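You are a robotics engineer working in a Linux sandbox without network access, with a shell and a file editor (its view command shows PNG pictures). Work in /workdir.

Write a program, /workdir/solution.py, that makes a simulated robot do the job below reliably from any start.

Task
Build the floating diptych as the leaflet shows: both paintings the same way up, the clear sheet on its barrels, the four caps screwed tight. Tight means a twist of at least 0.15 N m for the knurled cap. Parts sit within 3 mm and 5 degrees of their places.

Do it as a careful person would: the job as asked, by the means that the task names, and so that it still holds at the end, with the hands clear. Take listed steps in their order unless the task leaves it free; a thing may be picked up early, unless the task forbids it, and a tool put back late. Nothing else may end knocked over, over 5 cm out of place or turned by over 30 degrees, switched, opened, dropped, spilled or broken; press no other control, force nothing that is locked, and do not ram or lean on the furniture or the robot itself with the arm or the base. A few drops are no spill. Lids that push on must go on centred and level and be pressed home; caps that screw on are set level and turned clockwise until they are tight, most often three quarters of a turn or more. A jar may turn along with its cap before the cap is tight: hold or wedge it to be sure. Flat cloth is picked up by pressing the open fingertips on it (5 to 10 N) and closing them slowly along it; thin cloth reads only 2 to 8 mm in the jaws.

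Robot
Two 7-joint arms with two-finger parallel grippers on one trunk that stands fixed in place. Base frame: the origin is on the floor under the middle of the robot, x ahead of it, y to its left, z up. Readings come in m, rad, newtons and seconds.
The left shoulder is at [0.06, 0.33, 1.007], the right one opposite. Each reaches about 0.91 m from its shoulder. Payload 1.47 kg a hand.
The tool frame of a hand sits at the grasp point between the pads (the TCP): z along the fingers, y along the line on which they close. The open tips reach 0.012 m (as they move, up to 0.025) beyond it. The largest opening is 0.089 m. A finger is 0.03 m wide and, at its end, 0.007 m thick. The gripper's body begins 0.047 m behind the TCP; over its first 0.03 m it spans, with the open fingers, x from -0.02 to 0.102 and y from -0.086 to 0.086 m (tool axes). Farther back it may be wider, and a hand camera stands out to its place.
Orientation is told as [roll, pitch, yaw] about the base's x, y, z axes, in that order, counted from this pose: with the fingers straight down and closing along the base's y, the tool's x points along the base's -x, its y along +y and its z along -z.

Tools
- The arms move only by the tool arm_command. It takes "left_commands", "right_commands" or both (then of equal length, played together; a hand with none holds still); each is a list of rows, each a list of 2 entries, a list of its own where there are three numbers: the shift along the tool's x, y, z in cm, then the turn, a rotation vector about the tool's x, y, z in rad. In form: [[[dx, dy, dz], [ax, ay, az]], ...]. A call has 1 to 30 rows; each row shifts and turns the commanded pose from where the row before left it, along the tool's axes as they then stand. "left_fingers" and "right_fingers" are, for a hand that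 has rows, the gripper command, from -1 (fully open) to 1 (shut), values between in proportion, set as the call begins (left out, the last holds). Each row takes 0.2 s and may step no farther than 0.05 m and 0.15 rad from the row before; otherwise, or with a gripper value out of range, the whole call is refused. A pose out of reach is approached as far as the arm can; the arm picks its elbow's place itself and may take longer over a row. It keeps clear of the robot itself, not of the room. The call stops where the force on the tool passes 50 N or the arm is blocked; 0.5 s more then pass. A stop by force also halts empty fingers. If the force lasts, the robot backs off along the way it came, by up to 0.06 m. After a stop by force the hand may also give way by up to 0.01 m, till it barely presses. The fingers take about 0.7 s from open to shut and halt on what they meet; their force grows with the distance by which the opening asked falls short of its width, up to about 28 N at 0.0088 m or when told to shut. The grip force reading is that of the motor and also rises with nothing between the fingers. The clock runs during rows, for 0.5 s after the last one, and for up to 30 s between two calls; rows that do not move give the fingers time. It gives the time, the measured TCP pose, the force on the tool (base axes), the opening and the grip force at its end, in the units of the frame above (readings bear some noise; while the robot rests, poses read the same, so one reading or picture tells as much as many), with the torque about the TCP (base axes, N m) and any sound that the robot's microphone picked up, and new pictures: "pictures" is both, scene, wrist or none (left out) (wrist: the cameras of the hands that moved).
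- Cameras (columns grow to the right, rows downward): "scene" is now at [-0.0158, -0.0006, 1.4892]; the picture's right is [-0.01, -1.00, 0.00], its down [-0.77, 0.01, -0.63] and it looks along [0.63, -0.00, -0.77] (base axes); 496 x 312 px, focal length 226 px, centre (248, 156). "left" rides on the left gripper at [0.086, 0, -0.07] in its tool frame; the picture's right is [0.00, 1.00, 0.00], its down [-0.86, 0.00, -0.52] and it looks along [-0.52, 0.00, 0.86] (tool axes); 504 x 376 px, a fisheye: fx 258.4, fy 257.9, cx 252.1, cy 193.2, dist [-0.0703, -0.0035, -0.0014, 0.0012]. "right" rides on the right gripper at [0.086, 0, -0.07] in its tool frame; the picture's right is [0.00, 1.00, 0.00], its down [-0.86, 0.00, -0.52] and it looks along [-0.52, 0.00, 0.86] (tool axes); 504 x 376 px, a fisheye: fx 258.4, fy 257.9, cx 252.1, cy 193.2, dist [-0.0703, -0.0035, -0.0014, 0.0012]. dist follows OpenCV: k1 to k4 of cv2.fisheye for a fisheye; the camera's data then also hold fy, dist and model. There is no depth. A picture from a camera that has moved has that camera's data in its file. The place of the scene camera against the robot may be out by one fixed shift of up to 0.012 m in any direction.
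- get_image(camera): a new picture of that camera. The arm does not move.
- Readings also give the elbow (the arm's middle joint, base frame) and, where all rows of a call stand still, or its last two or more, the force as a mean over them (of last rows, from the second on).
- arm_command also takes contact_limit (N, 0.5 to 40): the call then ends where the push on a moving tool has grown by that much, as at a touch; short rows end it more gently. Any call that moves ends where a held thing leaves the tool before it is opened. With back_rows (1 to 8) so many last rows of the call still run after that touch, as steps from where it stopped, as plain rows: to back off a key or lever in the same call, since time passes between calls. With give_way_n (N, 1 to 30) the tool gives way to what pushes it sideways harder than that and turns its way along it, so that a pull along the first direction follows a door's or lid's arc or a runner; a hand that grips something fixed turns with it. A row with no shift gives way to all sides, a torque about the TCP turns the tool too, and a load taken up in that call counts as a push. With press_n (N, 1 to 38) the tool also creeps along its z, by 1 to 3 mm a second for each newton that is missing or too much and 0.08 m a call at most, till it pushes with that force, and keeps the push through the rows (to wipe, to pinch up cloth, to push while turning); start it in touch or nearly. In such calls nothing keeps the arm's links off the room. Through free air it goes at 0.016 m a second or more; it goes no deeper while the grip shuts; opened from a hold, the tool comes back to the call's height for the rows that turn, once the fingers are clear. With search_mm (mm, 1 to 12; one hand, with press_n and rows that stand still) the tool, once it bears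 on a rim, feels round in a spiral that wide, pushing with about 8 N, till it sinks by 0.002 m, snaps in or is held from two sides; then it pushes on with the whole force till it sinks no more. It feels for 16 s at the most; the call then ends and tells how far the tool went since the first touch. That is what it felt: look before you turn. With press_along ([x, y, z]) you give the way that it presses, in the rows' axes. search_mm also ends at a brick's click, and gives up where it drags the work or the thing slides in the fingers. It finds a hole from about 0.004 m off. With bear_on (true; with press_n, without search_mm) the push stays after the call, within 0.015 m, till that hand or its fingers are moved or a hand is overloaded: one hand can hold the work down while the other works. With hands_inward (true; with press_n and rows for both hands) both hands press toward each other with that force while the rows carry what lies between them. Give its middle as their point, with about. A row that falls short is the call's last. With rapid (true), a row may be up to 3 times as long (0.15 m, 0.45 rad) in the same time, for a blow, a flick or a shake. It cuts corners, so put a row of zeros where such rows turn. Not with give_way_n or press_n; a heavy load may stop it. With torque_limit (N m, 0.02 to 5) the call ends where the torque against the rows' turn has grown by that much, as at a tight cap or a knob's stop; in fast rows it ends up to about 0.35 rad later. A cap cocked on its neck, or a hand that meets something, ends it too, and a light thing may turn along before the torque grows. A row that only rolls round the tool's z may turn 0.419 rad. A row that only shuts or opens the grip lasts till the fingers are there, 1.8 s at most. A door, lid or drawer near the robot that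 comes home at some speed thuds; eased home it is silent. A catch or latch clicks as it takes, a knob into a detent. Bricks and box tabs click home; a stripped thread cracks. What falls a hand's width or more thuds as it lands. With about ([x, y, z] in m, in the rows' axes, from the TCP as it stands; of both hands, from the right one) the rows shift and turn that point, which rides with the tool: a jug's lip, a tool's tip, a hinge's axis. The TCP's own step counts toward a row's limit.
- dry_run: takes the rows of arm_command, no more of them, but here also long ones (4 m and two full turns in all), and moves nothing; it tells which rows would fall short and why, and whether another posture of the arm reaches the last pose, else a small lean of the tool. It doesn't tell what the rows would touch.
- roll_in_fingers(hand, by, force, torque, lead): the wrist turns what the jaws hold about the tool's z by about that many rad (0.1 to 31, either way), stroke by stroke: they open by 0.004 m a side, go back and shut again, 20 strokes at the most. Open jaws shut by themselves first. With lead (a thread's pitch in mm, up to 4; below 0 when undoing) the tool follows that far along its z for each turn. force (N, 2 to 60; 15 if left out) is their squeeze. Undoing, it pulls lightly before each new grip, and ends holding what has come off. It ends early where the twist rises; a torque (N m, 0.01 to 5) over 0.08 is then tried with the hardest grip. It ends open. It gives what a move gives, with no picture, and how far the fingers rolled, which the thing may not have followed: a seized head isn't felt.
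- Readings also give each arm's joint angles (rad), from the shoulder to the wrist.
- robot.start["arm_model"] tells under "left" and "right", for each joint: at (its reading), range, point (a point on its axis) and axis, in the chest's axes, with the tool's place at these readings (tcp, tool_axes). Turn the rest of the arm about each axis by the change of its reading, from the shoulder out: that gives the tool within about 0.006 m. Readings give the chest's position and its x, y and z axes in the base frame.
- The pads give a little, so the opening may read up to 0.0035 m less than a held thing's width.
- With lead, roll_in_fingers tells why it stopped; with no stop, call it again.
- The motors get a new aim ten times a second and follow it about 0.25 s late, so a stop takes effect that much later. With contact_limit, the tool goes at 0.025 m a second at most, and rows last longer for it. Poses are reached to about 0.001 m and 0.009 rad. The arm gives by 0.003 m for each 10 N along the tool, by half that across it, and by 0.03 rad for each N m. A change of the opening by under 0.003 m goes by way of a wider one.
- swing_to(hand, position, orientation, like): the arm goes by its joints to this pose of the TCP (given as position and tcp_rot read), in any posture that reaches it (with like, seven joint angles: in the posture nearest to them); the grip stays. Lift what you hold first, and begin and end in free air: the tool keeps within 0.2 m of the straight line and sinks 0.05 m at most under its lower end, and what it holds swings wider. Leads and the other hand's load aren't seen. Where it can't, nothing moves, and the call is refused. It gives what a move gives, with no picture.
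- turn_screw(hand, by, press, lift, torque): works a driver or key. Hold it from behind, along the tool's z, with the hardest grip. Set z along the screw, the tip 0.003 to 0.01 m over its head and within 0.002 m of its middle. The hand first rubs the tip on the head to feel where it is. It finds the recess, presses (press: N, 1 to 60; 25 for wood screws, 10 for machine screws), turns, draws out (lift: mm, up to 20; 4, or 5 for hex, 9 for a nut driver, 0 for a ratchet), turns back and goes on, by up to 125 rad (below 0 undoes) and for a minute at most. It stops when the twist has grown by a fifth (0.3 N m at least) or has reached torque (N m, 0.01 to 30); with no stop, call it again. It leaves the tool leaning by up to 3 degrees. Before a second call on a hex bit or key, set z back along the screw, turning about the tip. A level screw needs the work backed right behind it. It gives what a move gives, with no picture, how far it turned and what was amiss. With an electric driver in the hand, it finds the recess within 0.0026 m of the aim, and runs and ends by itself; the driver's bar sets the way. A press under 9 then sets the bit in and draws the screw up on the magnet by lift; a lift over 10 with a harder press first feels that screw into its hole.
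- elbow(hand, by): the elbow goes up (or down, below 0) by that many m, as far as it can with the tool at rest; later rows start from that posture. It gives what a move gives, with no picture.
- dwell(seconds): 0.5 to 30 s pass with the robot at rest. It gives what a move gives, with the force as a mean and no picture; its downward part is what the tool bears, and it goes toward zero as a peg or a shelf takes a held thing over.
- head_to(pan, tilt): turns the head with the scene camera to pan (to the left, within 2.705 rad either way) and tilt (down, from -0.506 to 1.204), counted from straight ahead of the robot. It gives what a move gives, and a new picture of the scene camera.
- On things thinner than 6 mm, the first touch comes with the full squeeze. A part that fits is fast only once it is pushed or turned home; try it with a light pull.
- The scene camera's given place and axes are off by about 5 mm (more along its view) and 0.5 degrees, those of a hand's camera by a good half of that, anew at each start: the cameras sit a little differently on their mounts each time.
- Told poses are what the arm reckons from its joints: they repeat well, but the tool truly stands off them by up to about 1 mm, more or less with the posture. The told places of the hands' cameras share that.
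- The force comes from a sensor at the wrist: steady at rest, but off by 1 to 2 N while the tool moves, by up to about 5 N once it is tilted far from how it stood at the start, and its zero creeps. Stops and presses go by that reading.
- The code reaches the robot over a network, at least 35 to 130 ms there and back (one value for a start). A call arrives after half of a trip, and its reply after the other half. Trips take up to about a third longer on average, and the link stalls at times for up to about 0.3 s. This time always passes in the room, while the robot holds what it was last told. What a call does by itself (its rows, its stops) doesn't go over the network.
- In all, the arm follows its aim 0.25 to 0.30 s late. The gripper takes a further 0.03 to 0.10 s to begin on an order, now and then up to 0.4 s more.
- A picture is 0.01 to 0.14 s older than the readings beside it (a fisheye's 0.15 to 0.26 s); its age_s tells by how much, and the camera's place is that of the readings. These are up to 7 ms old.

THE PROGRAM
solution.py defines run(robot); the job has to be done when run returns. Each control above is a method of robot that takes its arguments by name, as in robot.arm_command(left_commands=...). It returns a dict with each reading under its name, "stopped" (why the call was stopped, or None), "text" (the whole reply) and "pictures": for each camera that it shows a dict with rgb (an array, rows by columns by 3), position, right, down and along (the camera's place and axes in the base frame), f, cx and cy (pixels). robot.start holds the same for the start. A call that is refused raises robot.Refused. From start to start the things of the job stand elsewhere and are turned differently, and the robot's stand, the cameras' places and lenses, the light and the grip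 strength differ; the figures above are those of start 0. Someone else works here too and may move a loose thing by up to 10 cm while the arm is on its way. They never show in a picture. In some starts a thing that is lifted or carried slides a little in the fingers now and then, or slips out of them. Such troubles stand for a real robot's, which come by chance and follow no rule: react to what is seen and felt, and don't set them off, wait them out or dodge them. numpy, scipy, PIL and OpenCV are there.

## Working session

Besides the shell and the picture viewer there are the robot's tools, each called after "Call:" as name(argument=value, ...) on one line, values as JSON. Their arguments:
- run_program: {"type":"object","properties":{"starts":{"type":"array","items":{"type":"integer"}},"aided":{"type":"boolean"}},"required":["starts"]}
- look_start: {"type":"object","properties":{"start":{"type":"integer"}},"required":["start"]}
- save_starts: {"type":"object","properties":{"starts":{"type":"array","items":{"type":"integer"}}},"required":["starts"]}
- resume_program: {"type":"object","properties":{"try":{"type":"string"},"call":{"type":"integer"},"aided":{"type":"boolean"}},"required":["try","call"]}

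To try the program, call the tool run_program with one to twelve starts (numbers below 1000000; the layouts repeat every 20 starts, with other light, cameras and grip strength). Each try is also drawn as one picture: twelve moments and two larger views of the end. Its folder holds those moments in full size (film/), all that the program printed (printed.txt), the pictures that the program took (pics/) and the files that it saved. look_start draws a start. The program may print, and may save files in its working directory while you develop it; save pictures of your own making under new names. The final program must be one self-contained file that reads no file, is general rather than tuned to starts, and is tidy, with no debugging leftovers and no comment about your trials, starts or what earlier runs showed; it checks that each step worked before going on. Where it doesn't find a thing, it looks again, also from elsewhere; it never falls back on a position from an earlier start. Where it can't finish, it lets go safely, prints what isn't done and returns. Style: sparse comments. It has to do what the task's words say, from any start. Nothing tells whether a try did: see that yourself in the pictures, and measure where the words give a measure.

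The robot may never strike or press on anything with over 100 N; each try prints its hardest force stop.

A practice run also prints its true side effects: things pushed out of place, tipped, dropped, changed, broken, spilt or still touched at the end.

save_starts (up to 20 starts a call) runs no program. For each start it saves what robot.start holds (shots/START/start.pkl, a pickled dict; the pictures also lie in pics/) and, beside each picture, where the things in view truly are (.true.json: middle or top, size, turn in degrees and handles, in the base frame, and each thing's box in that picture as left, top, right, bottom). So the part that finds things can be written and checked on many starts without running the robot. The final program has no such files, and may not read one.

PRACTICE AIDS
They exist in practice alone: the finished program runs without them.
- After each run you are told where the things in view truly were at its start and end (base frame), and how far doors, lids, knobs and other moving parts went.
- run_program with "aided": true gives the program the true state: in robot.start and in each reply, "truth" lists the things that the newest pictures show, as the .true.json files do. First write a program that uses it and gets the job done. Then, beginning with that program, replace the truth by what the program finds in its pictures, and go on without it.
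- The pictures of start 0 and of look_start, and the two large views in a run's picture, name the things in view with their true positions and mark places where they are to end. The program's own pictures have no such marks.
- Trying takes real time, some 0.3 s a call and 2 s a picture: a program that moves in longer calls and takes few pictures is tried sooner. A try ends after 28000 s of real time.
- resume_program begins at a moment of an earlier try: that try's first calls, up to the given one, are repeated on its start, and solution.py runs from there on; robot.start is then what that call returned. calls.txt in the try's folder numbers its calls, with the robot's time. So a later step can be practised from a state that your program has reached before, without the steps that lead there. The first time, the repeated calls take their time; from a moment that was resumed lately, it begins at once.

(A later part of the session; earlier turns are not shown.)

View /workdir/v/a.png

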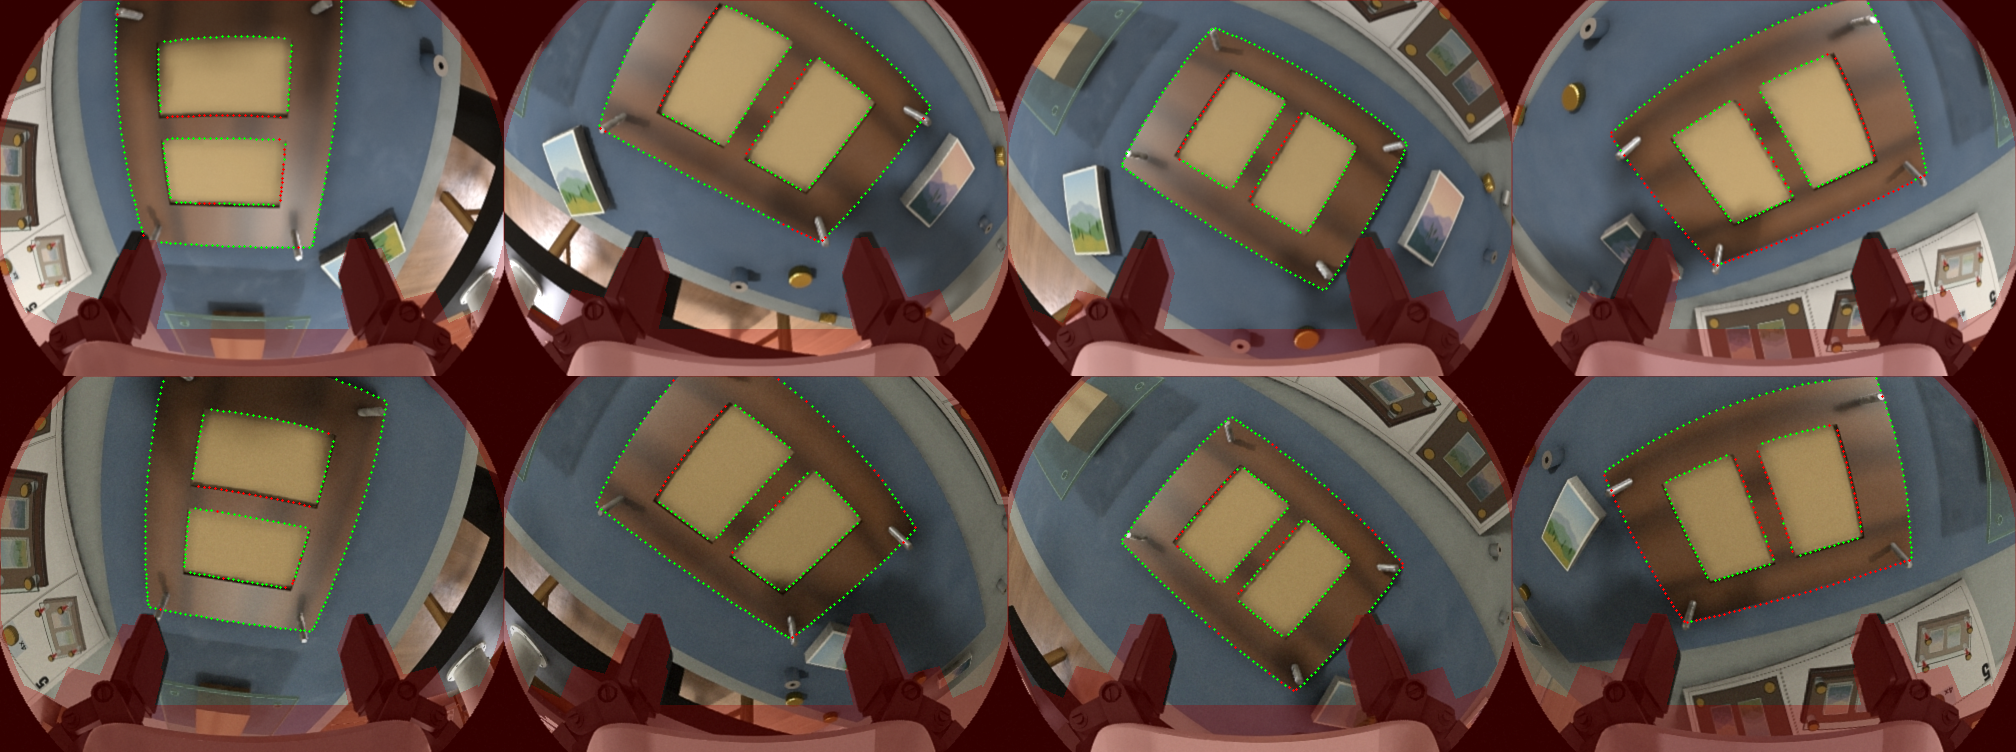

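```bash
cd /workdir && ls && wc -l src/*.py && cat src/10_head.py src/20_view.py src/30_shapes.py
```

```text
ds.py
mont.py
mounts.pkl
pics
runs
shots
solution.py
src
start0
t1.py
tr.py
v
vt.py
  114 src/10_head.py
  207 src/20_view.py
   15 src/30_shapes.py
   41 src/base0.py
  103 src/base1.py
   28 src/cam.py
  508 total
"""Builds the floating diptych: paintings, spacer barrels, clear sheet, knurled caps.

The right hand fetches every loose part. Both hands carry the sheet by its short edges.
Poses come from fitting the parts' outlines to pictures of the hand cameras, whose
mounts are first calibrated on the plaque.
"""
import itertools
import math
from dataclasses import dataclass

import cv2
import numpy as np
from scipy.ndimage import gaussian_filter1d, maximum_filter
from scipy.spatial.transform import Rotation

cv2.setNumThreads(1)

PI = math.pi
EX, EY, EZ = np.eye(3)
DOWN = np.diag([-1.0, 1.0, -1.0])

# The kit, in metres. Boxes are given by half sizes, with y along the plaque's length.
PLAQUE = np.array([0.080, 0.110, 0.009])
POCKET = np.array([0.046, 0.029, 0.002])
POCKET_Y = {"summer": 0.037, "evening": -0.037}
STUDS = [np.array([x, y, 0.0]) for x in (0.06, -0.06) for y in (0.09, -0.09)]
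STUD_HEIGHT = 0.033
PAINTING = np.array([0.045, 0.028, 0.0075])
BORDER = 0.0022
SHEET = np.array([0.080, 0.110, 0.002])
SHEET_HOLE = 0.0035
BOARD = np.array([0.165, 0.440, 0.0045])
BARREL_R, BARREL_BORE, BARREL_H = 0.00925, 0.0032, 0.022
CAP_R, CAP_H = 0.0125, 0.014
TABLE_GUESS = 0.74


def rot(vector):
    return cv2.Rodrigues(np.asarray(vector, float))[0]


def rotvec(matrix):
    return Rotation.from_matrix(matrix).as_rotvec()


def unit(v):
    return v / (np.linalg.norm(v, axis=-1, keepdims=True) + 1e-12)


def wrap(angle):
    return (angle + PI) % (2 * PI) - PI


def heading(v):
    return math.atan2(v[1], v[0])


def apart(a, b):
    return float(np.linalg.norm(np.asarray(a)[:2] - np.asarray(b)[:2]))


def corners(half):
    return np.array(list(itertools.product((-1, 1), repeat=3))) * half


@dataclass
class Pose:
    p: np.ndarray
    R: np.ndarray

    @staticmethod
    def flat(p, yaw=0.0):
        return Pose(np.array(p, float), rot(EZ * yaw))

    def __matmul__(self, other):
        return Pose(self.at(other.p), self.R @ other.R)

    def at(self, local):
        return self.p + np.asarray(local) @ self.R.T

    def local(self, points):
        return (np.asarray(points) - self.p) @ self.R

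    def inverse(self):
        return Pose(-self.p @ self.R, self.R.T)

    def moved(self, shift):
        return Pose(self.p + shift, self.R)

    @property
    def yaw(self):
        return heading(self.R[:, 0])

    @property
    def tilt(self):
        return math.acos(min(1.0, abs(self.R[2, 2])))


def fingertip(width):
    """How far the fingertips reach beyond the TCP at this opening."""
    return float(np.interp(width, [0, 0.012, 0.025, 0.04, 0.056, 0.07, 0.089],
                           [0.0245, 0.0254, 0.0254, 0.0245, 0.022, 0.0189, 0.0124]))


def hand_blocks(width):
    """The fingers, their links and the gripper's body as (low, high) corners in tool axes."""
    tip, half = fingertip(width), width / 2
    blocks = [([-0.022, -0.046, -0.15], [0.04, 0.046, -0.047])]
    for s in (-1, 1):
        blocks += [([-0.012, s * half, tip - 0.012], [0.012, s * (half + 0.0075), tip]),
                   ([-0.016, s * half, tip - 0.05], [0.016, s * (half + 0.011), tip - 0.012]),
                   ([-0.018, s * half, tip - 0.07], [0.018, s * (half + 0.026), tip - 0.042]),
                   ([-0.018, s * half, -0.085], [0.018, s * (half + 0.046), tip - 0.06])]
    return [(np.minimum(a, b), np.maximum(a, b)) for a, b in blocks]


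# ---------------------------------------------------------------- pictures

class View:
    """A picture with its camera. The mount is the camera's true offset from its told pose."""

    def __init__(self, picture, mount=None, tool=None, width=None):
        self.image = picture["rgb"].astype(np.float32)
        u, _, vt = np.linalg.svd(np.array([picture[k] for k in ("right", "down", "along")], float).T)
        self.told = Pose(np.array(picture["position"], float), u @ vt)
        self.focal = np.array([picture["f"], picture.get("fy", picture["f"])])
        self.centre = np.array([picture["cx"], picture["cy"]]) - 0.5
        self.dist = picture.get("dist")
        self.tool, self.width = tool, width
        self.set_mount(np.zeros(6) if mount is None else mount)
        self.clear = np.ones(self.image.shape[:2], np.uint8)
        if tool is not None:
            self.hide_hand()
        self.clear[[0, -1], :] = self.clear[:, [0, -1]] = 0

    def set_mount(self, mount):
        self.eye = self.told @ Pose(mount[:3], rot(mount[3:]))

    def hide_hand(self):
        rows, columns = np.indices(self.clear.shape)
        self.clear[np.hypot(columns - self.centre[0], rows - self.centre[1]) > 0.99 * self.focal[0]] = 0
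        self.clear[int(self.centre[1] + 0.53 * self.focal[1]):] = 0
        for low, high in hand_blocks(self.width)[1:]:
            self.hide(self.tool.at((low + high) / 2 + corners((high - low) / 2)))

    def hide(self, points):
        """Leaves out the part of the picture that the hull of these points covers."""
        hull = cv2.convexHull(np.clip(self.project(points), -2000, 2000).round().astype(np.int32))
        cv2.fillConvexPoly(self.clear, hull, 0)

    def project(self, points):
        q = self.eye.local(points)
        if self.dist is None:
            return q[..., :2] / np.maximum(q[..., 2:], 1e-3) * self.focal + self.centre
        radius = np.hypot(q[..., 0], q[..., 1]) + 1e-12
        angle = np.minimum(np.arctan2(radius, q[..., 2]), 1.6)
        bent = angle * np.polyval([*self.dist[::-1], 1], angle ** 2)
        return q[..., :2] * (bent / radius)[..., None] * self.focal + self.centre

    def slide(self, point, z):
        """The point at height z that lies on the same line of sight."""
        ray = np.asarray(point) - self.eye.p
        return self.eye.p + ray * (z - self.eye.p[2]) / ray[2]

    def sample(self, uv):
        """Colours at these pixel places (an array of rows), and whether each is unhidden."""
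        uv = uv.astype(np.float32)
        return (cv2.remap(self.image, uv, None, cv2.INTER_LINEAR),
                cv2.remap(self.clear, uv, None, cv2.INTER_NEAREST) > 0)


class TopView:
    """A picture laid onto a level plane; rows run along x and columns along y."""

    def __init__(self, view, middle, half, step):
        self.step = step
        x, y = (np.arange(-h, h + 1e-9, step) for h in half)
        self.points = np.stack(np.broadcast_arrays(middle[0] + x[:, None], middle[1] + y, middle[2]), -1)
        self.image, self.clear = view.sample(view.project(self.points))

    def peaks(self, score, least, spacing, count):
        tops = (score >= maximum_filter(score, int(spacing / self.step) | 1)) & (score > least)
        return sorted(zip(*np.nonzero(tops)), key=lambda at: -score[at])[:count]


# ---------------------------------------------------------------- fitting outlines

LIGHT = np.array([0.3, 0.5, 0.2])
WARM = np.array([1.0, 0.0, -1.0])
WHITE = np.array([0.3, 0.2, 0.5])
GOLD = np.array([0.5, 0.5, -1.0])
GREEN = np.array([-0.3, 1.0, 0.0])
ANY = np.zeros(3)


def edge(points, along, outward, tint):
    """Outline samples: place, direction, the side on which the tint falls off, and the tint."""
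    return np.stack(np.broadcast_arrays(points, along, outward, tint), 1)


def sides(half):
    """A rectangle's sides as (outward normal, its distance, direction, half length)."""
    return [(s * n, half[i], t, half[1 - i]) for i, (n, t) in enumerate(((EX, EY), (EY, EX))) for s in (-1, 1)]


def line(middle, along, half, outward, tint, spacing):
    steps = np.linspace(-half, half, max(2, round(2 * half / spacing) + 1))
    return edge(middle + steps[:, None] * along, along, outward, tint)


def ring(centre, radius, tint, count, dark_inside=False):
    angle = np.arange(count) * 2 * PI / count
    out = np.stack([np.cos(angle), np.sin(angle), 0 * angle], 1)
    return edge(centre + radius * out, np.cross(EZ, out), -out if dark_inside else out, tint)


def box_outline(eye, half, tint, spacing, top=None):
    """A box from above: the foot of each side that faces the camera, else its top edge."""
    top = half[2] if top is None else top
    return [line(n * d + EZ * (top - 2 * half[2] * (eye @ n > d)), t, length - spacing / 2, n, tint, spacing)
            for n, d, t, length in sides(half)]


def cylinder_outline(eye, profile, tint, count):
    """The silhouette of a turned part, from the (radius, height) corners of its profile."""
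    angle = np.arange(count) * 2 * PI / count
    out = np.stack([np.cos(angle), np.sin(angle), 0 * angle], 1)
    rims = np.array([radius * out + height * EZ for radius, height in profile])
    sight = eye - rims
    outermost = np.argmax(np.arctan2(-(sight * out).sum(-1), sight[..., 2] * np.sign(eye[2])), 0)
    parts = [edge(rims[outermost, np.arange(count)], np.cross(EZ, out), out, tint)]
    radius, off_axis = max(r for r, _ in profile), np.hypot(*eye[:2])
    heights = [h for r, h in profile if r == radius]
    if off_axis > 0.3 * abs(eye[2]):
        parts[0] = parts[0][np.abs(out @ unit(eye * [1, 1, 0]) - radius / off_axis) > 0.15]
        for s in (-1, 1):
            n = rot(EZ * (heading(eye) + s * math.acos(min(1.0, radius / off_axis)))) @ EX
            parts.append(line(n * radius + EZ * np.mean(heights), EZ, 0.4 * np.ptp(heights), n, tint, 0.0025))
    return parts


@dataclass
class Fit:
    pose: Pose
    share: float
    count: int
    error: np.ndarray
    mount: np.ndarray = None

    def good(self, share=0.6, count=12):
        return self.share >= share and self.count >= count


def find_edges(view, pose, outline, reach):
    """Looks across each outline sample for the strongest edge within reach pixels."""
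    samples = np.concatenate(outline(pose.local(view.eye.p)))
    local, tint = samples[:, 0], samples[:, 3]
    uv = view.project(pose.at(local))
    along = unit(view.project(pose.at(local + 1e-4 * samples[:, 1])) - uv)
    normal = along[:, ::-1] * [1, -1]
    normal *= np.sign(((view.project(pose.at(local + 1e-4 * samples[:, 2])) - uv) * normal).sum(1))[:, None]
    steps = np.arange(-reach - 2, reach + 2.01, 0.5)
    across = uv[:, None] + steps[:, None] * normal[:, None]
    colours, clear = zip(*(view.sample(across + k * along[:, None]) for k in (-1, 0, 1)))
    colours, clear = np.mean(colours, 0), clear[1]
    slope = -gaussian_filter1d(colours, 1.5, axis=1, order=1, mode="nearest") * 2
    fall = np.where(tint.any(1)[:, None], (slope * tint[:, None]).sum(-1), np.linalg.norm(slope, axis=-1) * 0.6)
    fall /= colours.mean((1, 2))[:, None] + 25
    peak = np.zeros_like(clear)
    peak[:, 1:-1] = (fall[:, 1:-1] >= fall[:, :-2]) & (fall[:, 1:-1] > fall[:, 2:])
    merit = np.minimum(fall, 0.12) * np.exp(-0.5 * (steps / reach) ** 2) * (peak & clear & (np.abs(steps) <= reach))
    rows, best = np.arange(len(uv)), np.clip(np.argmax(merit, 1), 1, len(steps) - 2)
    before, at, after = (fall[rows, best + k] for k in (-1, 0, 1))
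    offset = steps[best] + 0.25 * (before - after) / np.minimum(before - 2 * at + after, -1e-9)
    weight = np.clip((at - 0.008) / 0.03, 0, 1) * (merit[rows, best] > 0)
    usable = clear[:, np.abs(steps) <= 2.5].all(1)
    found = uv + np.clip(offset, -reach, reach)[:, None] * normal
    return local[usable], normal[usable], found[usable], weight[usable], tint[usable].any(1)


def fit(views, outline, start, spread, reaches=(6, 3, 2), axes=np.eye(3), mount=None):
    """Fits a pose to the pictures, within the spread (shift, then turn) about the start.

    With a mount given, the camera's mount is fitted as well. A last unknown takes up the
    blur that widens bright shapes.
    """
    prior = np.r_[spread, 0.25, [0.005] * 3 + [0.01] * 3 if mount is not None else []]
    x, pose = np.zeros(len(prior)), start
    weight = residual = np.zeros(0)
    normal_matrix = np.diag(prior ** -2)
    for reach in reaches:
        seen = [find_edges(view, pose, outline, reach) for view in views]
        if sum(len(s[0]) for s in seen) < 4:
            return Fit(start, 0.0, 0, prior[:6], mount)
        for _ in range(4):
            rows, residual = [], []
            for view, (local, normal, found, _, signed) in zip(views, seen):
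                points = pose.at(local)
                uv = view.project(points)
                g = np.stack([((view.project(points + 1e-5 * e) - uv) * normal).sum(1) for e in np.eye(3)], 1) / 1e-5
                row = [g @ axes, np.cross(points - pose.p, g) @ axes, signed[:, None]]
                if mount is not None:
                    row += [-g @ view.eye.R, -np.cross(points - view.eye.p, g) @ view.eye.R]
                rows.append(np.hstack(row))
                residual.append(((found - uv) * normal).sum(1) - x[6] * signed)
            jacobian, residual = np.vstack(rows), np.concatenate(residual)
            weight = np.concatenate([s[3] for s in seen])
            robust = weight / (1 + (residual / (0.22 * reach)) ** 2) / 0.5 ** 2
            normal_matrix = jacobian.T @ (jacobian * robust[:, None]) + np.diag(prior ** -2)
            x += np.linalg.solve(normal_matrix, jacobian.T @ (robust * residual) - x / prior ** 2)
            pose = Pose(start.p + axes @ x[:3], rot(axes @ x[3:6]) @ start.R)
            if mount is not None:
                for view in views:
                    view.set_mount(mount + x[7:])
    agree = (np.abs(residual) < 0.9) & (weight > 0.15)
    error = np.sqrt(np.diag(np.linalg.inv(normal_matrix)))[:6]
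    return Fit(pose, float(agree.mean()), int(agree.sum()), error, None if mount is None else mount + x[7:])


def level_spread(shift, height, turn):
    return [shift, shift, height, 1e-5, 1e-5, turn]


# ---------------------------------------------------------------- the parts' outlines

def plaque_outline(empty):
    """The plaque, with its origin in the middle of its top face, and its empty pockets."""
    def outline(eye):
        parts = box_outline(eye, PLAQUE, WARM, 0.005, top=0.0)
        for name in empty:
            middle = EY * POCKET_Y[name]
            for n, d, t, length in sides(POCKET):
                depth = 2 * POCKET[2] * ((eye - middle) @ n < d)
                parts.append(line(middle + n * d - EZ * depth, t, length - 0.005, n, LIGHT, 0.004))
        return parts
    return outline
```

```bash
cd /workdir && cat vt.py t1.py ds.py tr.py mont.py && cat src/base1.py && cat solution.py | tail -120
```

```text
import glob,sys,os
sys.path.insert(0,'/workdir')
for f in sorted(glob.glob('/workdir/src/[1-4]*_*.py')): exec(compile(open(f).read(),f,'exec'))
from ds import *
from PIL import Image
np.set_printoptions(precision=2,suppress=True,linewidth=170)
def tool_of(l,h): return Pose(np.array(l[h+'_position']),Rotation.from_euler('xyz',l[h+'_tcp_rot']).as_matrix()@DOWN)
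def mk(p,l,h='right',mount=None):
    if 'dist' not in p: return View(p)
    return View(p,mount,tool_of(l,h),l[h+'_width'])
def draw(v,outline,pose,sc=2,crop=None,reach=2,txt=''):
    im=v.image.copy(); im[v.clear==0]=im[v.clear==0]*0.7+[50,0,0]
    im=cv2.resize(im.clip(0,255).astype(np.uint8),None,fx=sc,fy=sc,interpolation=cv2.INTER_CUBIC)
    if outline is not None:
        local,normal,found,w,_=find_edges(v,pose,outline,reach)
        uv=v.project(pose.at(local)); r=((found-uv)*normal).sum(1)
        for a,ri,wi in zip(uv,r,w):
            cv2.circle(im,tuple(((a+0.5)*sc-0.5).round().astype(int).tolist()),1,(0,255,0) if abs(ri)<0.9 and wi>0.15 else (255,0,0),-1)
    if crop:
        c=((v.project(pose.p)+0.5)*sc).round().astype(int); k=crop*sc
        im=np.pad(im,((k,k),(k,k),(0,0)))[max(0,c[1]):max(0,c[1])+2*k,max(0,c[0]):max(0,c[0])+2*k]
        im=np.pad(im,((0,2*k-im.shape[0]),(0,2*k-im.shape[1]),(0,0)))
    im=np.ascontiguousarray(im); cv2.putText(im,txt,(2,12),0,0.4,(255,255,0),1)
    return im
def grid(ims,cols,out='/workdir/v/a.png'):
    ims=list(ims); h=max(i.shape[0] for i in ims); w=max(i.shape[1] for i in ims)
    ims=[np.pad(i,((0,h-i.shape[0]),(0,w-i.shape[1]),(0,0))) for i in ims]
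    ims+=[np.zeros_like(ims[0])]*(-len(ims)%cols)
    Image.fromarray(np.vstack([np.hstack(ims[i:i+cols]) for i in range(0,len(ims),cols)])).save(out)
from vt import *
import time
ims=[];M={}
for s in STARTS:
  for h in('right','left'):
    t0=time.time()
    vs=[mk(*load(s,f'c{h[0]}{k}'),h) for k in range(4)]
    P=Pose.flat([*plaque(s),0.767]); ol=plaque_outline(POCKET_Y)
    f=fit(vs,ol,P,level_spread(0.01,0.01,0.05),(12,8,4,2,2),mount=np.zeros(6)); M[s,h]=f.mount
    per=[fit([v],ol,f.pose,level_spread(0.01,0.01,0.05),(3,2)).pose.p-f.pose.p for v in vs]
    print(s,h,(f.pose.p-P.p)*1000,round(f.pose.yaw*1000,1),'sh %.2f'%f.share,f.mount*1000,'per',np.abs(per).max(0)*1000,'%.1fs'%(time.time()-t0))
    if s in(0,10) and h=='right': ims+=[draw(v,ol,f.pose,1) for v in vs]
pickle.dump(M,open('mounts.pkl','wb'))
grid(ims,4)
import pickle,glob,sys,json,numpy as np
sys.path.insert(0,'/workdir/src')
from tr import truth
STARTS=[0,2,3,5,8,9,10,12,13,15,17,19]
def load(s,n): return pickle.load(open(f'/workdir/runs/008_start{s}/p_{n}.pkl','rb'))
def plaque(s): return np.array([t for t in truth(s) if t['name']=='walnut plaque'][0]['centre'][:2])
import json,sys
def truth(s):
    out={}
    for c in ('scene','left','right'):
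        for t in json.load(open(f'shots/{s}/pics/000_{c}.true.json'))['things']:
            out[(t['name'],tuple(t['centre']))]=t
    return list(out.values())
if __name__=='__main__':
  for s in range(20):
    print('--',s)
    for t in sorted(truth(s),key=lambda t:t['name']): print('  ',t['name'][:14].ljust(14),t['centre'],t['yaw'],t['tilt'],t['foot_top_z'],t['size'] if t['name'][0] in 'bw' else '', [k for k in t if k not in('name','centre','yaw','tilt','foot_top_z','size','box')] or '')
import sys,pickle,numpy as np,cv2
from PIL import Image
# usage: mont.py out scale cols rot files...
out,sc,cols,rot=sys.argv[1],float(sys.argv[2]),int(sys.argv[3]),int(sys.argv[4])
ims=[]
for f in sys.argv[5:]:
    if f.endswith('.pkl'):
        p=pickle.load(open(f,'rb')); im=Image.fromarray(p[0]['rgb'])
    else: im=Image.open(f).convert('RGB')
    if rot: im=im.rotate(180)
    im=im.resize((int(im.width*sc),int(im.height*sc)),Image.LANCZOS)
    a=np.array(im); cv2.putText(a,f.split('/')[-1],(4,14),0,0.5,(255,255,0),1); ims.append(Image.fromarray(a))
w=max(i.width for i in ims);h=max(i.height for i in ims)
W=Image.new('RGB',(w*cols,h*((len(ims)+cols-1)//cols)))
for k,i in enumerate(ims): W.paste(i,(w*(k%cols),h*(k//cols)))
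W.save(out)
import math, pickle
import numpy as np, cv2
from scipy.spatial.transform import Rotation as Rot
DOWN = np.diag([-1.0, 1.0, -1.0])
def rpy(r,p,y): return Rot.from_euler('xyz',[r,p,y]).as_matrix()@DOWN
def torpy(R): return Rot.from_matrix(R@DOWN).as_euler('xyz').tolist()
def rv(v): return Rot.from_rotvec(v).as_matrix()
class Kin:
    def __init__(s,m,chest):
        s.q0=np.array(m['at']); s.P=np.array(m['point'])+chest; s.A=np.array(m['axis']); s.A/=np.linalg.norm(s.A,axis=1)[:,None]
        s.tcp=np.array(m['tcp'])+chest; s.R=Rot.from_matrix(np.array(m['tool_axes']).T).as_matrix(); s.lim=np.array(m['range'])
    def fk(s,q):
        R=np.eye(3); t=np.zeros(3); P=[];A=[]
        for i in range(7):
            P.append(R@s.P[i]+t); A.append(R@s.A[i])
            Q=cv2.Rodrigues(s.A[i]*(q[i]-s.q0[i]))[0]
            t=t+R@(s.P[i]-Q@s.P[i]); R=R@Q
        return R@s.tcp+t,R@s.R,np.array(P),np.array(A)
    def ik(s,p,R,q):
        q=np.array(q,float); free=[0,1,3,4,5,6]
        for _ in range(60):
            a,Ra,P,A=s.fk(q)
            e=np.r_[p-a,0.3*cv2.Rodrigues(R@Ra.T)[0].ravel()]
            if np.linalg.norm(e)<1e-4: break
            J=np.vstack([np.cross(A,a-P).T,0.3*A.T])[:,free]
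            d=J.T@np.linalg.solve(J@J.T+1e-4*np.eye(6),e)
            q[free]+=d/max(1,np.abs(d).max()/0.4)
        q[6]=(q[6]+math.pi)%(2*math.pi)-math.pi
        return q,np.linalg.norm(e)
class B:
    def __init__(s,robot):
        s.r=robot; s.last=dict(robot.start); s.n=0
        s.cmd={h:s.pose(h) for h in('left','right')}
        if 'arm_model' in robot.start:
            s.kin={h:Kin(robot.start['arm_model'][h],np.array(robot.start['chest position'])) for h in('left','right')}
    def upd(s,o):
        s.last.update(o); return o
    def pose(s,h):
        return np.array(s.last[h+'_position'],float), rpy(*s.last[h+'_tcp_rot'])
    def canon(s,h,p,R):
        sh=s.kin[h].P[0]; az=math.atan2(p[1]-sh[1],p[0]-sh[0])
        return s.kin[h].ik(np.array(p),R,[az*s.kin[h].A[0][2],0,0,2,0,1.2,0])
    def swing(s,h,p,R):
        q,e=s.canon(h,p,R); print('ik',q.round(2),e)
        o=s.upd(s.r.swing_to(hand=h,position=list(p),orientation=torpy(R),like=q.tolist()))
        s.cmd[h]=(np.array(p,float),R); return o
    def rows(s,h,p,R,step=0.045,ang=0.14,start=None,n=1):
        p0,R0=start or s.cmd[h]
        p=np.array(p,float)
        if R is None: R=R0
        v=Rot.from_matrix(R0.T@R).as_rotvec()
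        n=max(n,math.ceil(np.linalg.norm(p-p0)/step),math.ceil(np.linalg.norm(v)/ang))
        out=[]
        for i in range(n):
            Ri=R0@rv(v*i/n)
            out.append([(Ri.T@(p-p0)/n*100).tolist(),(v/n).tolist()])
        return out
    def go(s,h,p,R=None,grip=None,step=0.045,ang=0.14,still=0,**k):
        rows=s.rows(h,p,R,step,ang)+[[[0,0,0],[0,0,0]]]*still
        p0=s.cmd[h][0]; s.cmd[h]=(np.array(p,float),s.cmd[h][1] if R is None else R)
        while rows:
            a={h+'_commands':rows[:30]}; rows=rows[30:]
            if grip is not None: a[h+'_fingers']=grip
            o=s.upd(s.r.arm_command(**a,**k))
            if o['stopped']:
                if 'as much as was asked' not in o['stopped']: print('STOP',o['stopped'])
                d=np.array(p)-p0; d/=np.linalg.norm(d)+1e-12
                s.cmd[h]=(p0+d*((s.pose(h)[0]-p0)@d),s.cmd[h][1]); break
        return o
    def fing(s,h,g,n=3,**k):
        return s.upd(s.r.arm_command(**{h+'_commands':[[[0,0,0],[0,0,0]]]*n,h+'_fingers':g},**k))
    def pic(s,c,name=None):
        o=s.r.get_image(camera=c); p=o['pictures'][c]; s.upd(o)
        s.n+=1
        pickle.dump((p,{k:v for k,v in s.last.items() if k not in('pictures','arm_model')}),open(f'p_{name or s.n}.pkl','wb'))
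        return p
    def show(s,h,tag=''):
        l=s.last; p,R=s.pose(h); cp,cR=s.cmd[h]
        print(tag,'t',l['clock'],'p',l[h+'_position'],'e',((p-cp)*1000).round(1),(Rot.from_matrix(R@cR.T).as_rotvec()*1000).round(0),'F',l[h+'_force'],'T',l[h+'_ft_torque'],'w',l[h+'_width'],l[h+'_grasp_force'],'q',np.round(l[h+'_joint angles'],2))
    def extra(s,o):
        import re
        print('   EXTRA',[l[:300] for l in o['text'].split('\n') if not re.match(r'(left_|right_|chest|head|clock|right joints allow|left joints allow)',l)])
def G(w): return 1-2*w/0.0889

import builtins
_f=open('log.txt','w')
def print(*a): builtins.print(*a,file=_f,flush=True)
def both(b,tl,tr,gl=None,gr=None,step=0.03,still=0,**k):
    n=max(len(b.rows('left',*tl,step)),len(b.rows('right',*tr,step)))
    Z=[[[0,0,0],[0,0,0]]]*still
    a=dict(left_commands=b.rows('left',*tl,step,n=n)+Z,right_commands=b.rows('right',*tr,step,n=n)+Z)
    if gl is not None: a.update(left_fingers=gl,right_fingers=gr)
    o=b.upd(b.r.arm_command(**a,**k))
    for h,t in(('left',tl),('right',tr)):
        p0=b.cmd[h][0]; b.cmd[h]=(np.array(t[0],float),t[1])
        if o['stopped']:
            d=np.array(t[0])-p0; d/=np.linalg.norm(d)+1e-12
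            b.cmd[h]=(p0+d*((b.pose(h)[0]-p0)@d),t[1])
    if o['stopped']: print('STOP',o['stopped'])
    return o
def st(b,tag):
    b.show('left',tag+' L'); b.show('right',tag+' R')
    print('     ',[(t['name'][:6],t['centre'],t['yaw'],t['tilt']) for t in b.last.get('truth',[]) if t['name'][:5] in('clear','walnu')])
class B:
    def __init__(s,robot):
        s.r=robot; s.last=dict(robot.start); s.n=0
        s.cmd={h:s.pose(h) for h in('left','right')}
        if 'arm_model' in robot.start:
            s.kin={h:Kin(robot.start['arm_model'][h],np.array(robot.start['chest position'])) for h in('left','right')}
    def upd(s,o):
        s.last.update(o); return o
    def pose(s,h):
        return np.array(s.last[h+'_position'],float), rpy(*s.last[h+'_tcp_rot'])
    def canon(s,h,p,R):
        sh=s.kin[h].P[0]; az=math.atan2(p[1]-sh[1],p[0]-sh[0])
        return s.kin[h].ik(np.array(p),R,[az*s.kin[h].A[0][2],0,0,2,0,1.2,0])
    def swing(s,h,p,R):
        q,e=s.canon(h,p,R); print('ik',q.round(2),e)
        o=s.upd(s.r.swing_to(hand=h,position=list(p),orientation=torpy(R),like=q.tolist()))
        s.cmd[h]=(np.array(p,float),R); return o
    def rows(s,h,p,R,step=0.045,ang=0.14,start=None,n=1):
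        p0,R0=start or s.cmd[h]
        p=np.array(p,float)
        if R is None: R=R0
        v=Rot.from_matrix(R0.T@R).as_rotvec()
        n=max(n,math.ceil(np.linalg.norm(p-p0)/step),math.ceil(np.linalg.norm(v)/ang))
        out=[]
        for i in range(n):
            Ri=R0@rv(v*i/n)
            out.append([(Ri.T@(p-p0)/n*100).tolist(),(v/n).tolist()])
        return out
    def go(s,h,p,R=None,grip=None,step=0.045,ang=0.14,still=0,**k):
        rows=s.rows(h,p,R,step,ang)+[[[0,0,0],[0,0,0]]]*still
        p0=s.cmd[h][0]; s.cmd[h]=(np.array(p,float),s.cmd[h][1] if R is None else R)
        while rows:
            a={h+'_commands':rows[:30]}; rows=rows[30:]
            if grip is not None: a[h+'_fingers']=grip
            o=s.upd(s.r.arm_command(**a,**k))
            if o['stopped']:
                if 'as much as was asked' not in o['stopped']: print('STOP',o['stopped'])
                d=np.array(p)-p0; d/=np.linalg.norm(d)+1e-12
                s.cmd[h]=(p0+d*((s.pose(h)[0]-p0)@d),s.cmd[h][1]); break
        return o
    def fing(s,h,g,n=3,**k):
        return s.upd(s.r.arm_command(**{h+'_commands':[[[0,0,0],[0,0,0]]]*n,h+'_fingers':g},**k))
    def pic(s,c,name=None):
        o=s.r.get_image(camera=c); p=o['pictures'][c]; s.upd(o)
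        s.n+=1
        pickle.dump((p,{k:v for k,v in s.last.items() if k not in('pictures','arm_model')}),open(f'p_{name or s.n}.pkl','wb'))
        return p
    def show(s,h,tag=''):
        l=s.last; p,R=s.pose(h); cp,cR=s.cmd[h]
        print(tag,'t',l['clock'],'p',l[h+'_position'],'e',((p-cp)*1000).round(1),(Rot.from_matrix(R@cR.T).as_rotvec()*1000).round(0),'F',l[h+'_force'],'T',l[h+'_ft_torque'],'w',l[h+'_width'],l[h+'_grasp_force'],'q',np.round(l[h+'_joint angles'],2))
    def extra(s,o):
        import re
        print('   EXTRA',[l[:300] for l in o['text'].split('\n') if not re.match(r'(left_|right_|chest|head|clock|right joints allow|left joints allow)',l)])
def G(w): return 1-2*w/0.0889

import builtins
_f=open('log.txt','w')
def print(*a): builtins.print(*a,file=_f,flush=True)
def both(b,tl,tr,gl=None,gr=None,step=0.03,still=0,**k):
    n=max(len(b.rows('left',*tl,step)),len(b.rows('right',*tr,step)))
    Z=[[[0,0,0],[0,0,0]]]*still
    a=dict(left_commands=b.rows('left',*tl,step,n=n)+Z,right_commands=b.rows('right',*tr,step,n=n)+Z)
    if gl is not None: a.update(left_fingers=gl,right_fingers=gr)
    o=b.upd(b.r.arm_command(**a,**k))
    for h,t in(('left',tl),('right',tr)):
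        p0=b.cmd[h][0]; b.cmd[h]=(np.array(t[0],float),t[1])
        if o['stopped']:
            d=np.array(t[0])-p0; d/=np.linalg.norm(d)+1e-12
            b.cmd[h]=(p0+d*((b.pose(h)[0]-p0)@d),t[1])
    if o['stopped']: print('STOP',o['stopped'])
    return o
def st(b,tag):
    b.show('left',tag+' L'); b.show('right',tag+' R')
    print('     ',[(t['name'][:6],t['centre'],t['yaw'],t['tilt']) for t in b.last.get('truth',[]) if t['name'][:5] in('clear','walnu')])
def run(robot):
    b=B(robot); PI=math.pi; h='right'
    rng=np.random.default_rng(int(abs(robot.start['left_position'][0])*1e4))
    SH={'left':np.array([0.06,0.33]),'right':np.array([0.06,-0.33])}
    P=np.array([t for t in robot.start['truth'] if t['name']=='walnut plaque'][0]['centre'][:2])
    def az(h,p): d=np.array(p[:2])-SH[h]; return math.atan2(d[1],d[0])
    def pose(h,c,z,psi,tilt=0,back=0):
        a=az(h,c); R=rv(np.array([math.sin(a),-math.cos(a),0])*tilt)@rpy(0,0,a+psi)
        return np.array([c[0],c[1],z])-R[:,0]*back,R
    psi={'left':PI,'right':PI}
    def to(h,p,R,ps):
        if abs(ps-psi[h])>2.2:
            m=(p+b.cmd[h][0])/2; b.go(h,m,pose(h,m,m[2],(ps+psi[h])/2)[1])
        b.go(h,p,R,still=1); psi[h]=ps
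    b.swing('left',[0.3,0.55,1.05],rpy(0,0,PI))
    b.swing(h,[0.35,-0.5,1.05],rpy(0,0,PI))
    o=b.upd(robot.head_to(pan=0.0,tilt=0.9)); pickle.dump((o['pictures']['scene'],{'truth':o.get('truth')}),open('p_head.pkl','wb'))
    seen={}
    def note():
        for t in b.last['truth']: seen[(t['name'],round(t['centre'][0],2),round(t['centre'][1],2))]=t
    for k,(dx,dy) in enumerate(((-0.05,-0.40),(0.13,-0.38),(0.0,-0.15))):
        b.go(h,[P[0]+dx,P[1]+dy,0.98],rpy(0,0,PI/2+0.3*0),still=1); b.pic(h,f'sv{k}'); note()
    psi[h]=PI/2-az(h,b.cmd[h][0])
    def calib(h):
        for k,(ps,tl) in enumerate(((PI/3,0),(PI,0),(PI,0.5),(5*PI/3,0))):
            p,R=pose(h,P,0.87,ps,tl,0.033 if not tl else 0.0)
            if tl: p=np.r_[P,0.767]-R[:,2]*0.12+R[:,0]*0.01
            to(h,p,R,ps); b.pic(h,f'c{h[0]}{k}'); note()
    calib(h)
    parts=[t for t in seen.values() if t['name'].split()[1] in('barrel','cap','painting')]
    k=0
    while parts:
        parts.sort(key=lambda t:np.linalg.norm(np.array(t['centre'][:2])-b.cmd[h][0][:2])); t=parts.pop(0); c=np.array(t['centre'])
        d=np.linalg.norm(c[:2]-SH[h]); tl=0.0; ps=float(np.clip(psi[h]+rng.uniform(-0.9,0.9),1.5,4.7))
        if d>0.70: tl=0.6; ps=PI
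        if d<0.25: tl=-0.25; ps=PI
        if c[0]>P[0]+0.13 and c[1]>P[1]-0.36 and d<=0.70: ps=1.3
        p,R=pose(h,c,c[2],ps,tl); p=p-R[:,2]*(0.085 if 'paint' in t['name'] else 0.07)
        if c[0]>P[0]+0.13 and c[1]>P[1]-0.3: p=p+[0,-0.02,0]
        b.go(h,b.cmd[h][0],grip=G(0.0889 if 'paint' in t['name'] else 0.05)) if False else None
        to(h,p,R,ps); b.last['aim']=t; b.pic(h,f'o{k}'); b.show(h,t['name']); k+=1
    b.go(h,[0.4,-0.35,0.95],rpy(0,0,PI))
    h='left'
    b.go(h,[P[0]-0.04,P[1]+0.3,0.91],rpy(0,0,PI),still=1); b.pic(h,'sh0')
    b.go(h,[P[0]-0.01,P[1]+0.33,0.91],rpy(0,0,PI/2),still=1); b.pic(h,'sh1'); psi[h]=PI/2-az(h,b.cmd[h][0])
    calib(h)
```

```bash
cd /workdir && ls runs/008_start0 && python mont.py v/a.png 1.0 3 0 runs/008_start{0,8,10}/p_head.pkl runs/008_start8/p_sv{0,1,2}.pkl runs/008_start3/p_sv{0,1,2}.pkl
```

```text
calls.txt
film
film.png
log.txt
p_cl0.pkl
p_cl1.pkl
p_cl2.pkl
p_cl3.pkl
p_cr0.pkl
p_cr1.pkl
p_cr2.pkl
p_cr3.pkl
p_head.pkl
p_o0.pkl
p_o1.pkl
p_o2.pkl
p_o3.pkl
p_o4.pkl
p_o5.pkl
p_o6.pkl
p_o7.pkl
p_o8.pkl
p_o9.pkl
p_sh0.pkl
p_sh1.pkl
p_sv0.pkl
p_sv1.pkl
p_sv2.pkl
pics
printed.txt
solution.py
```

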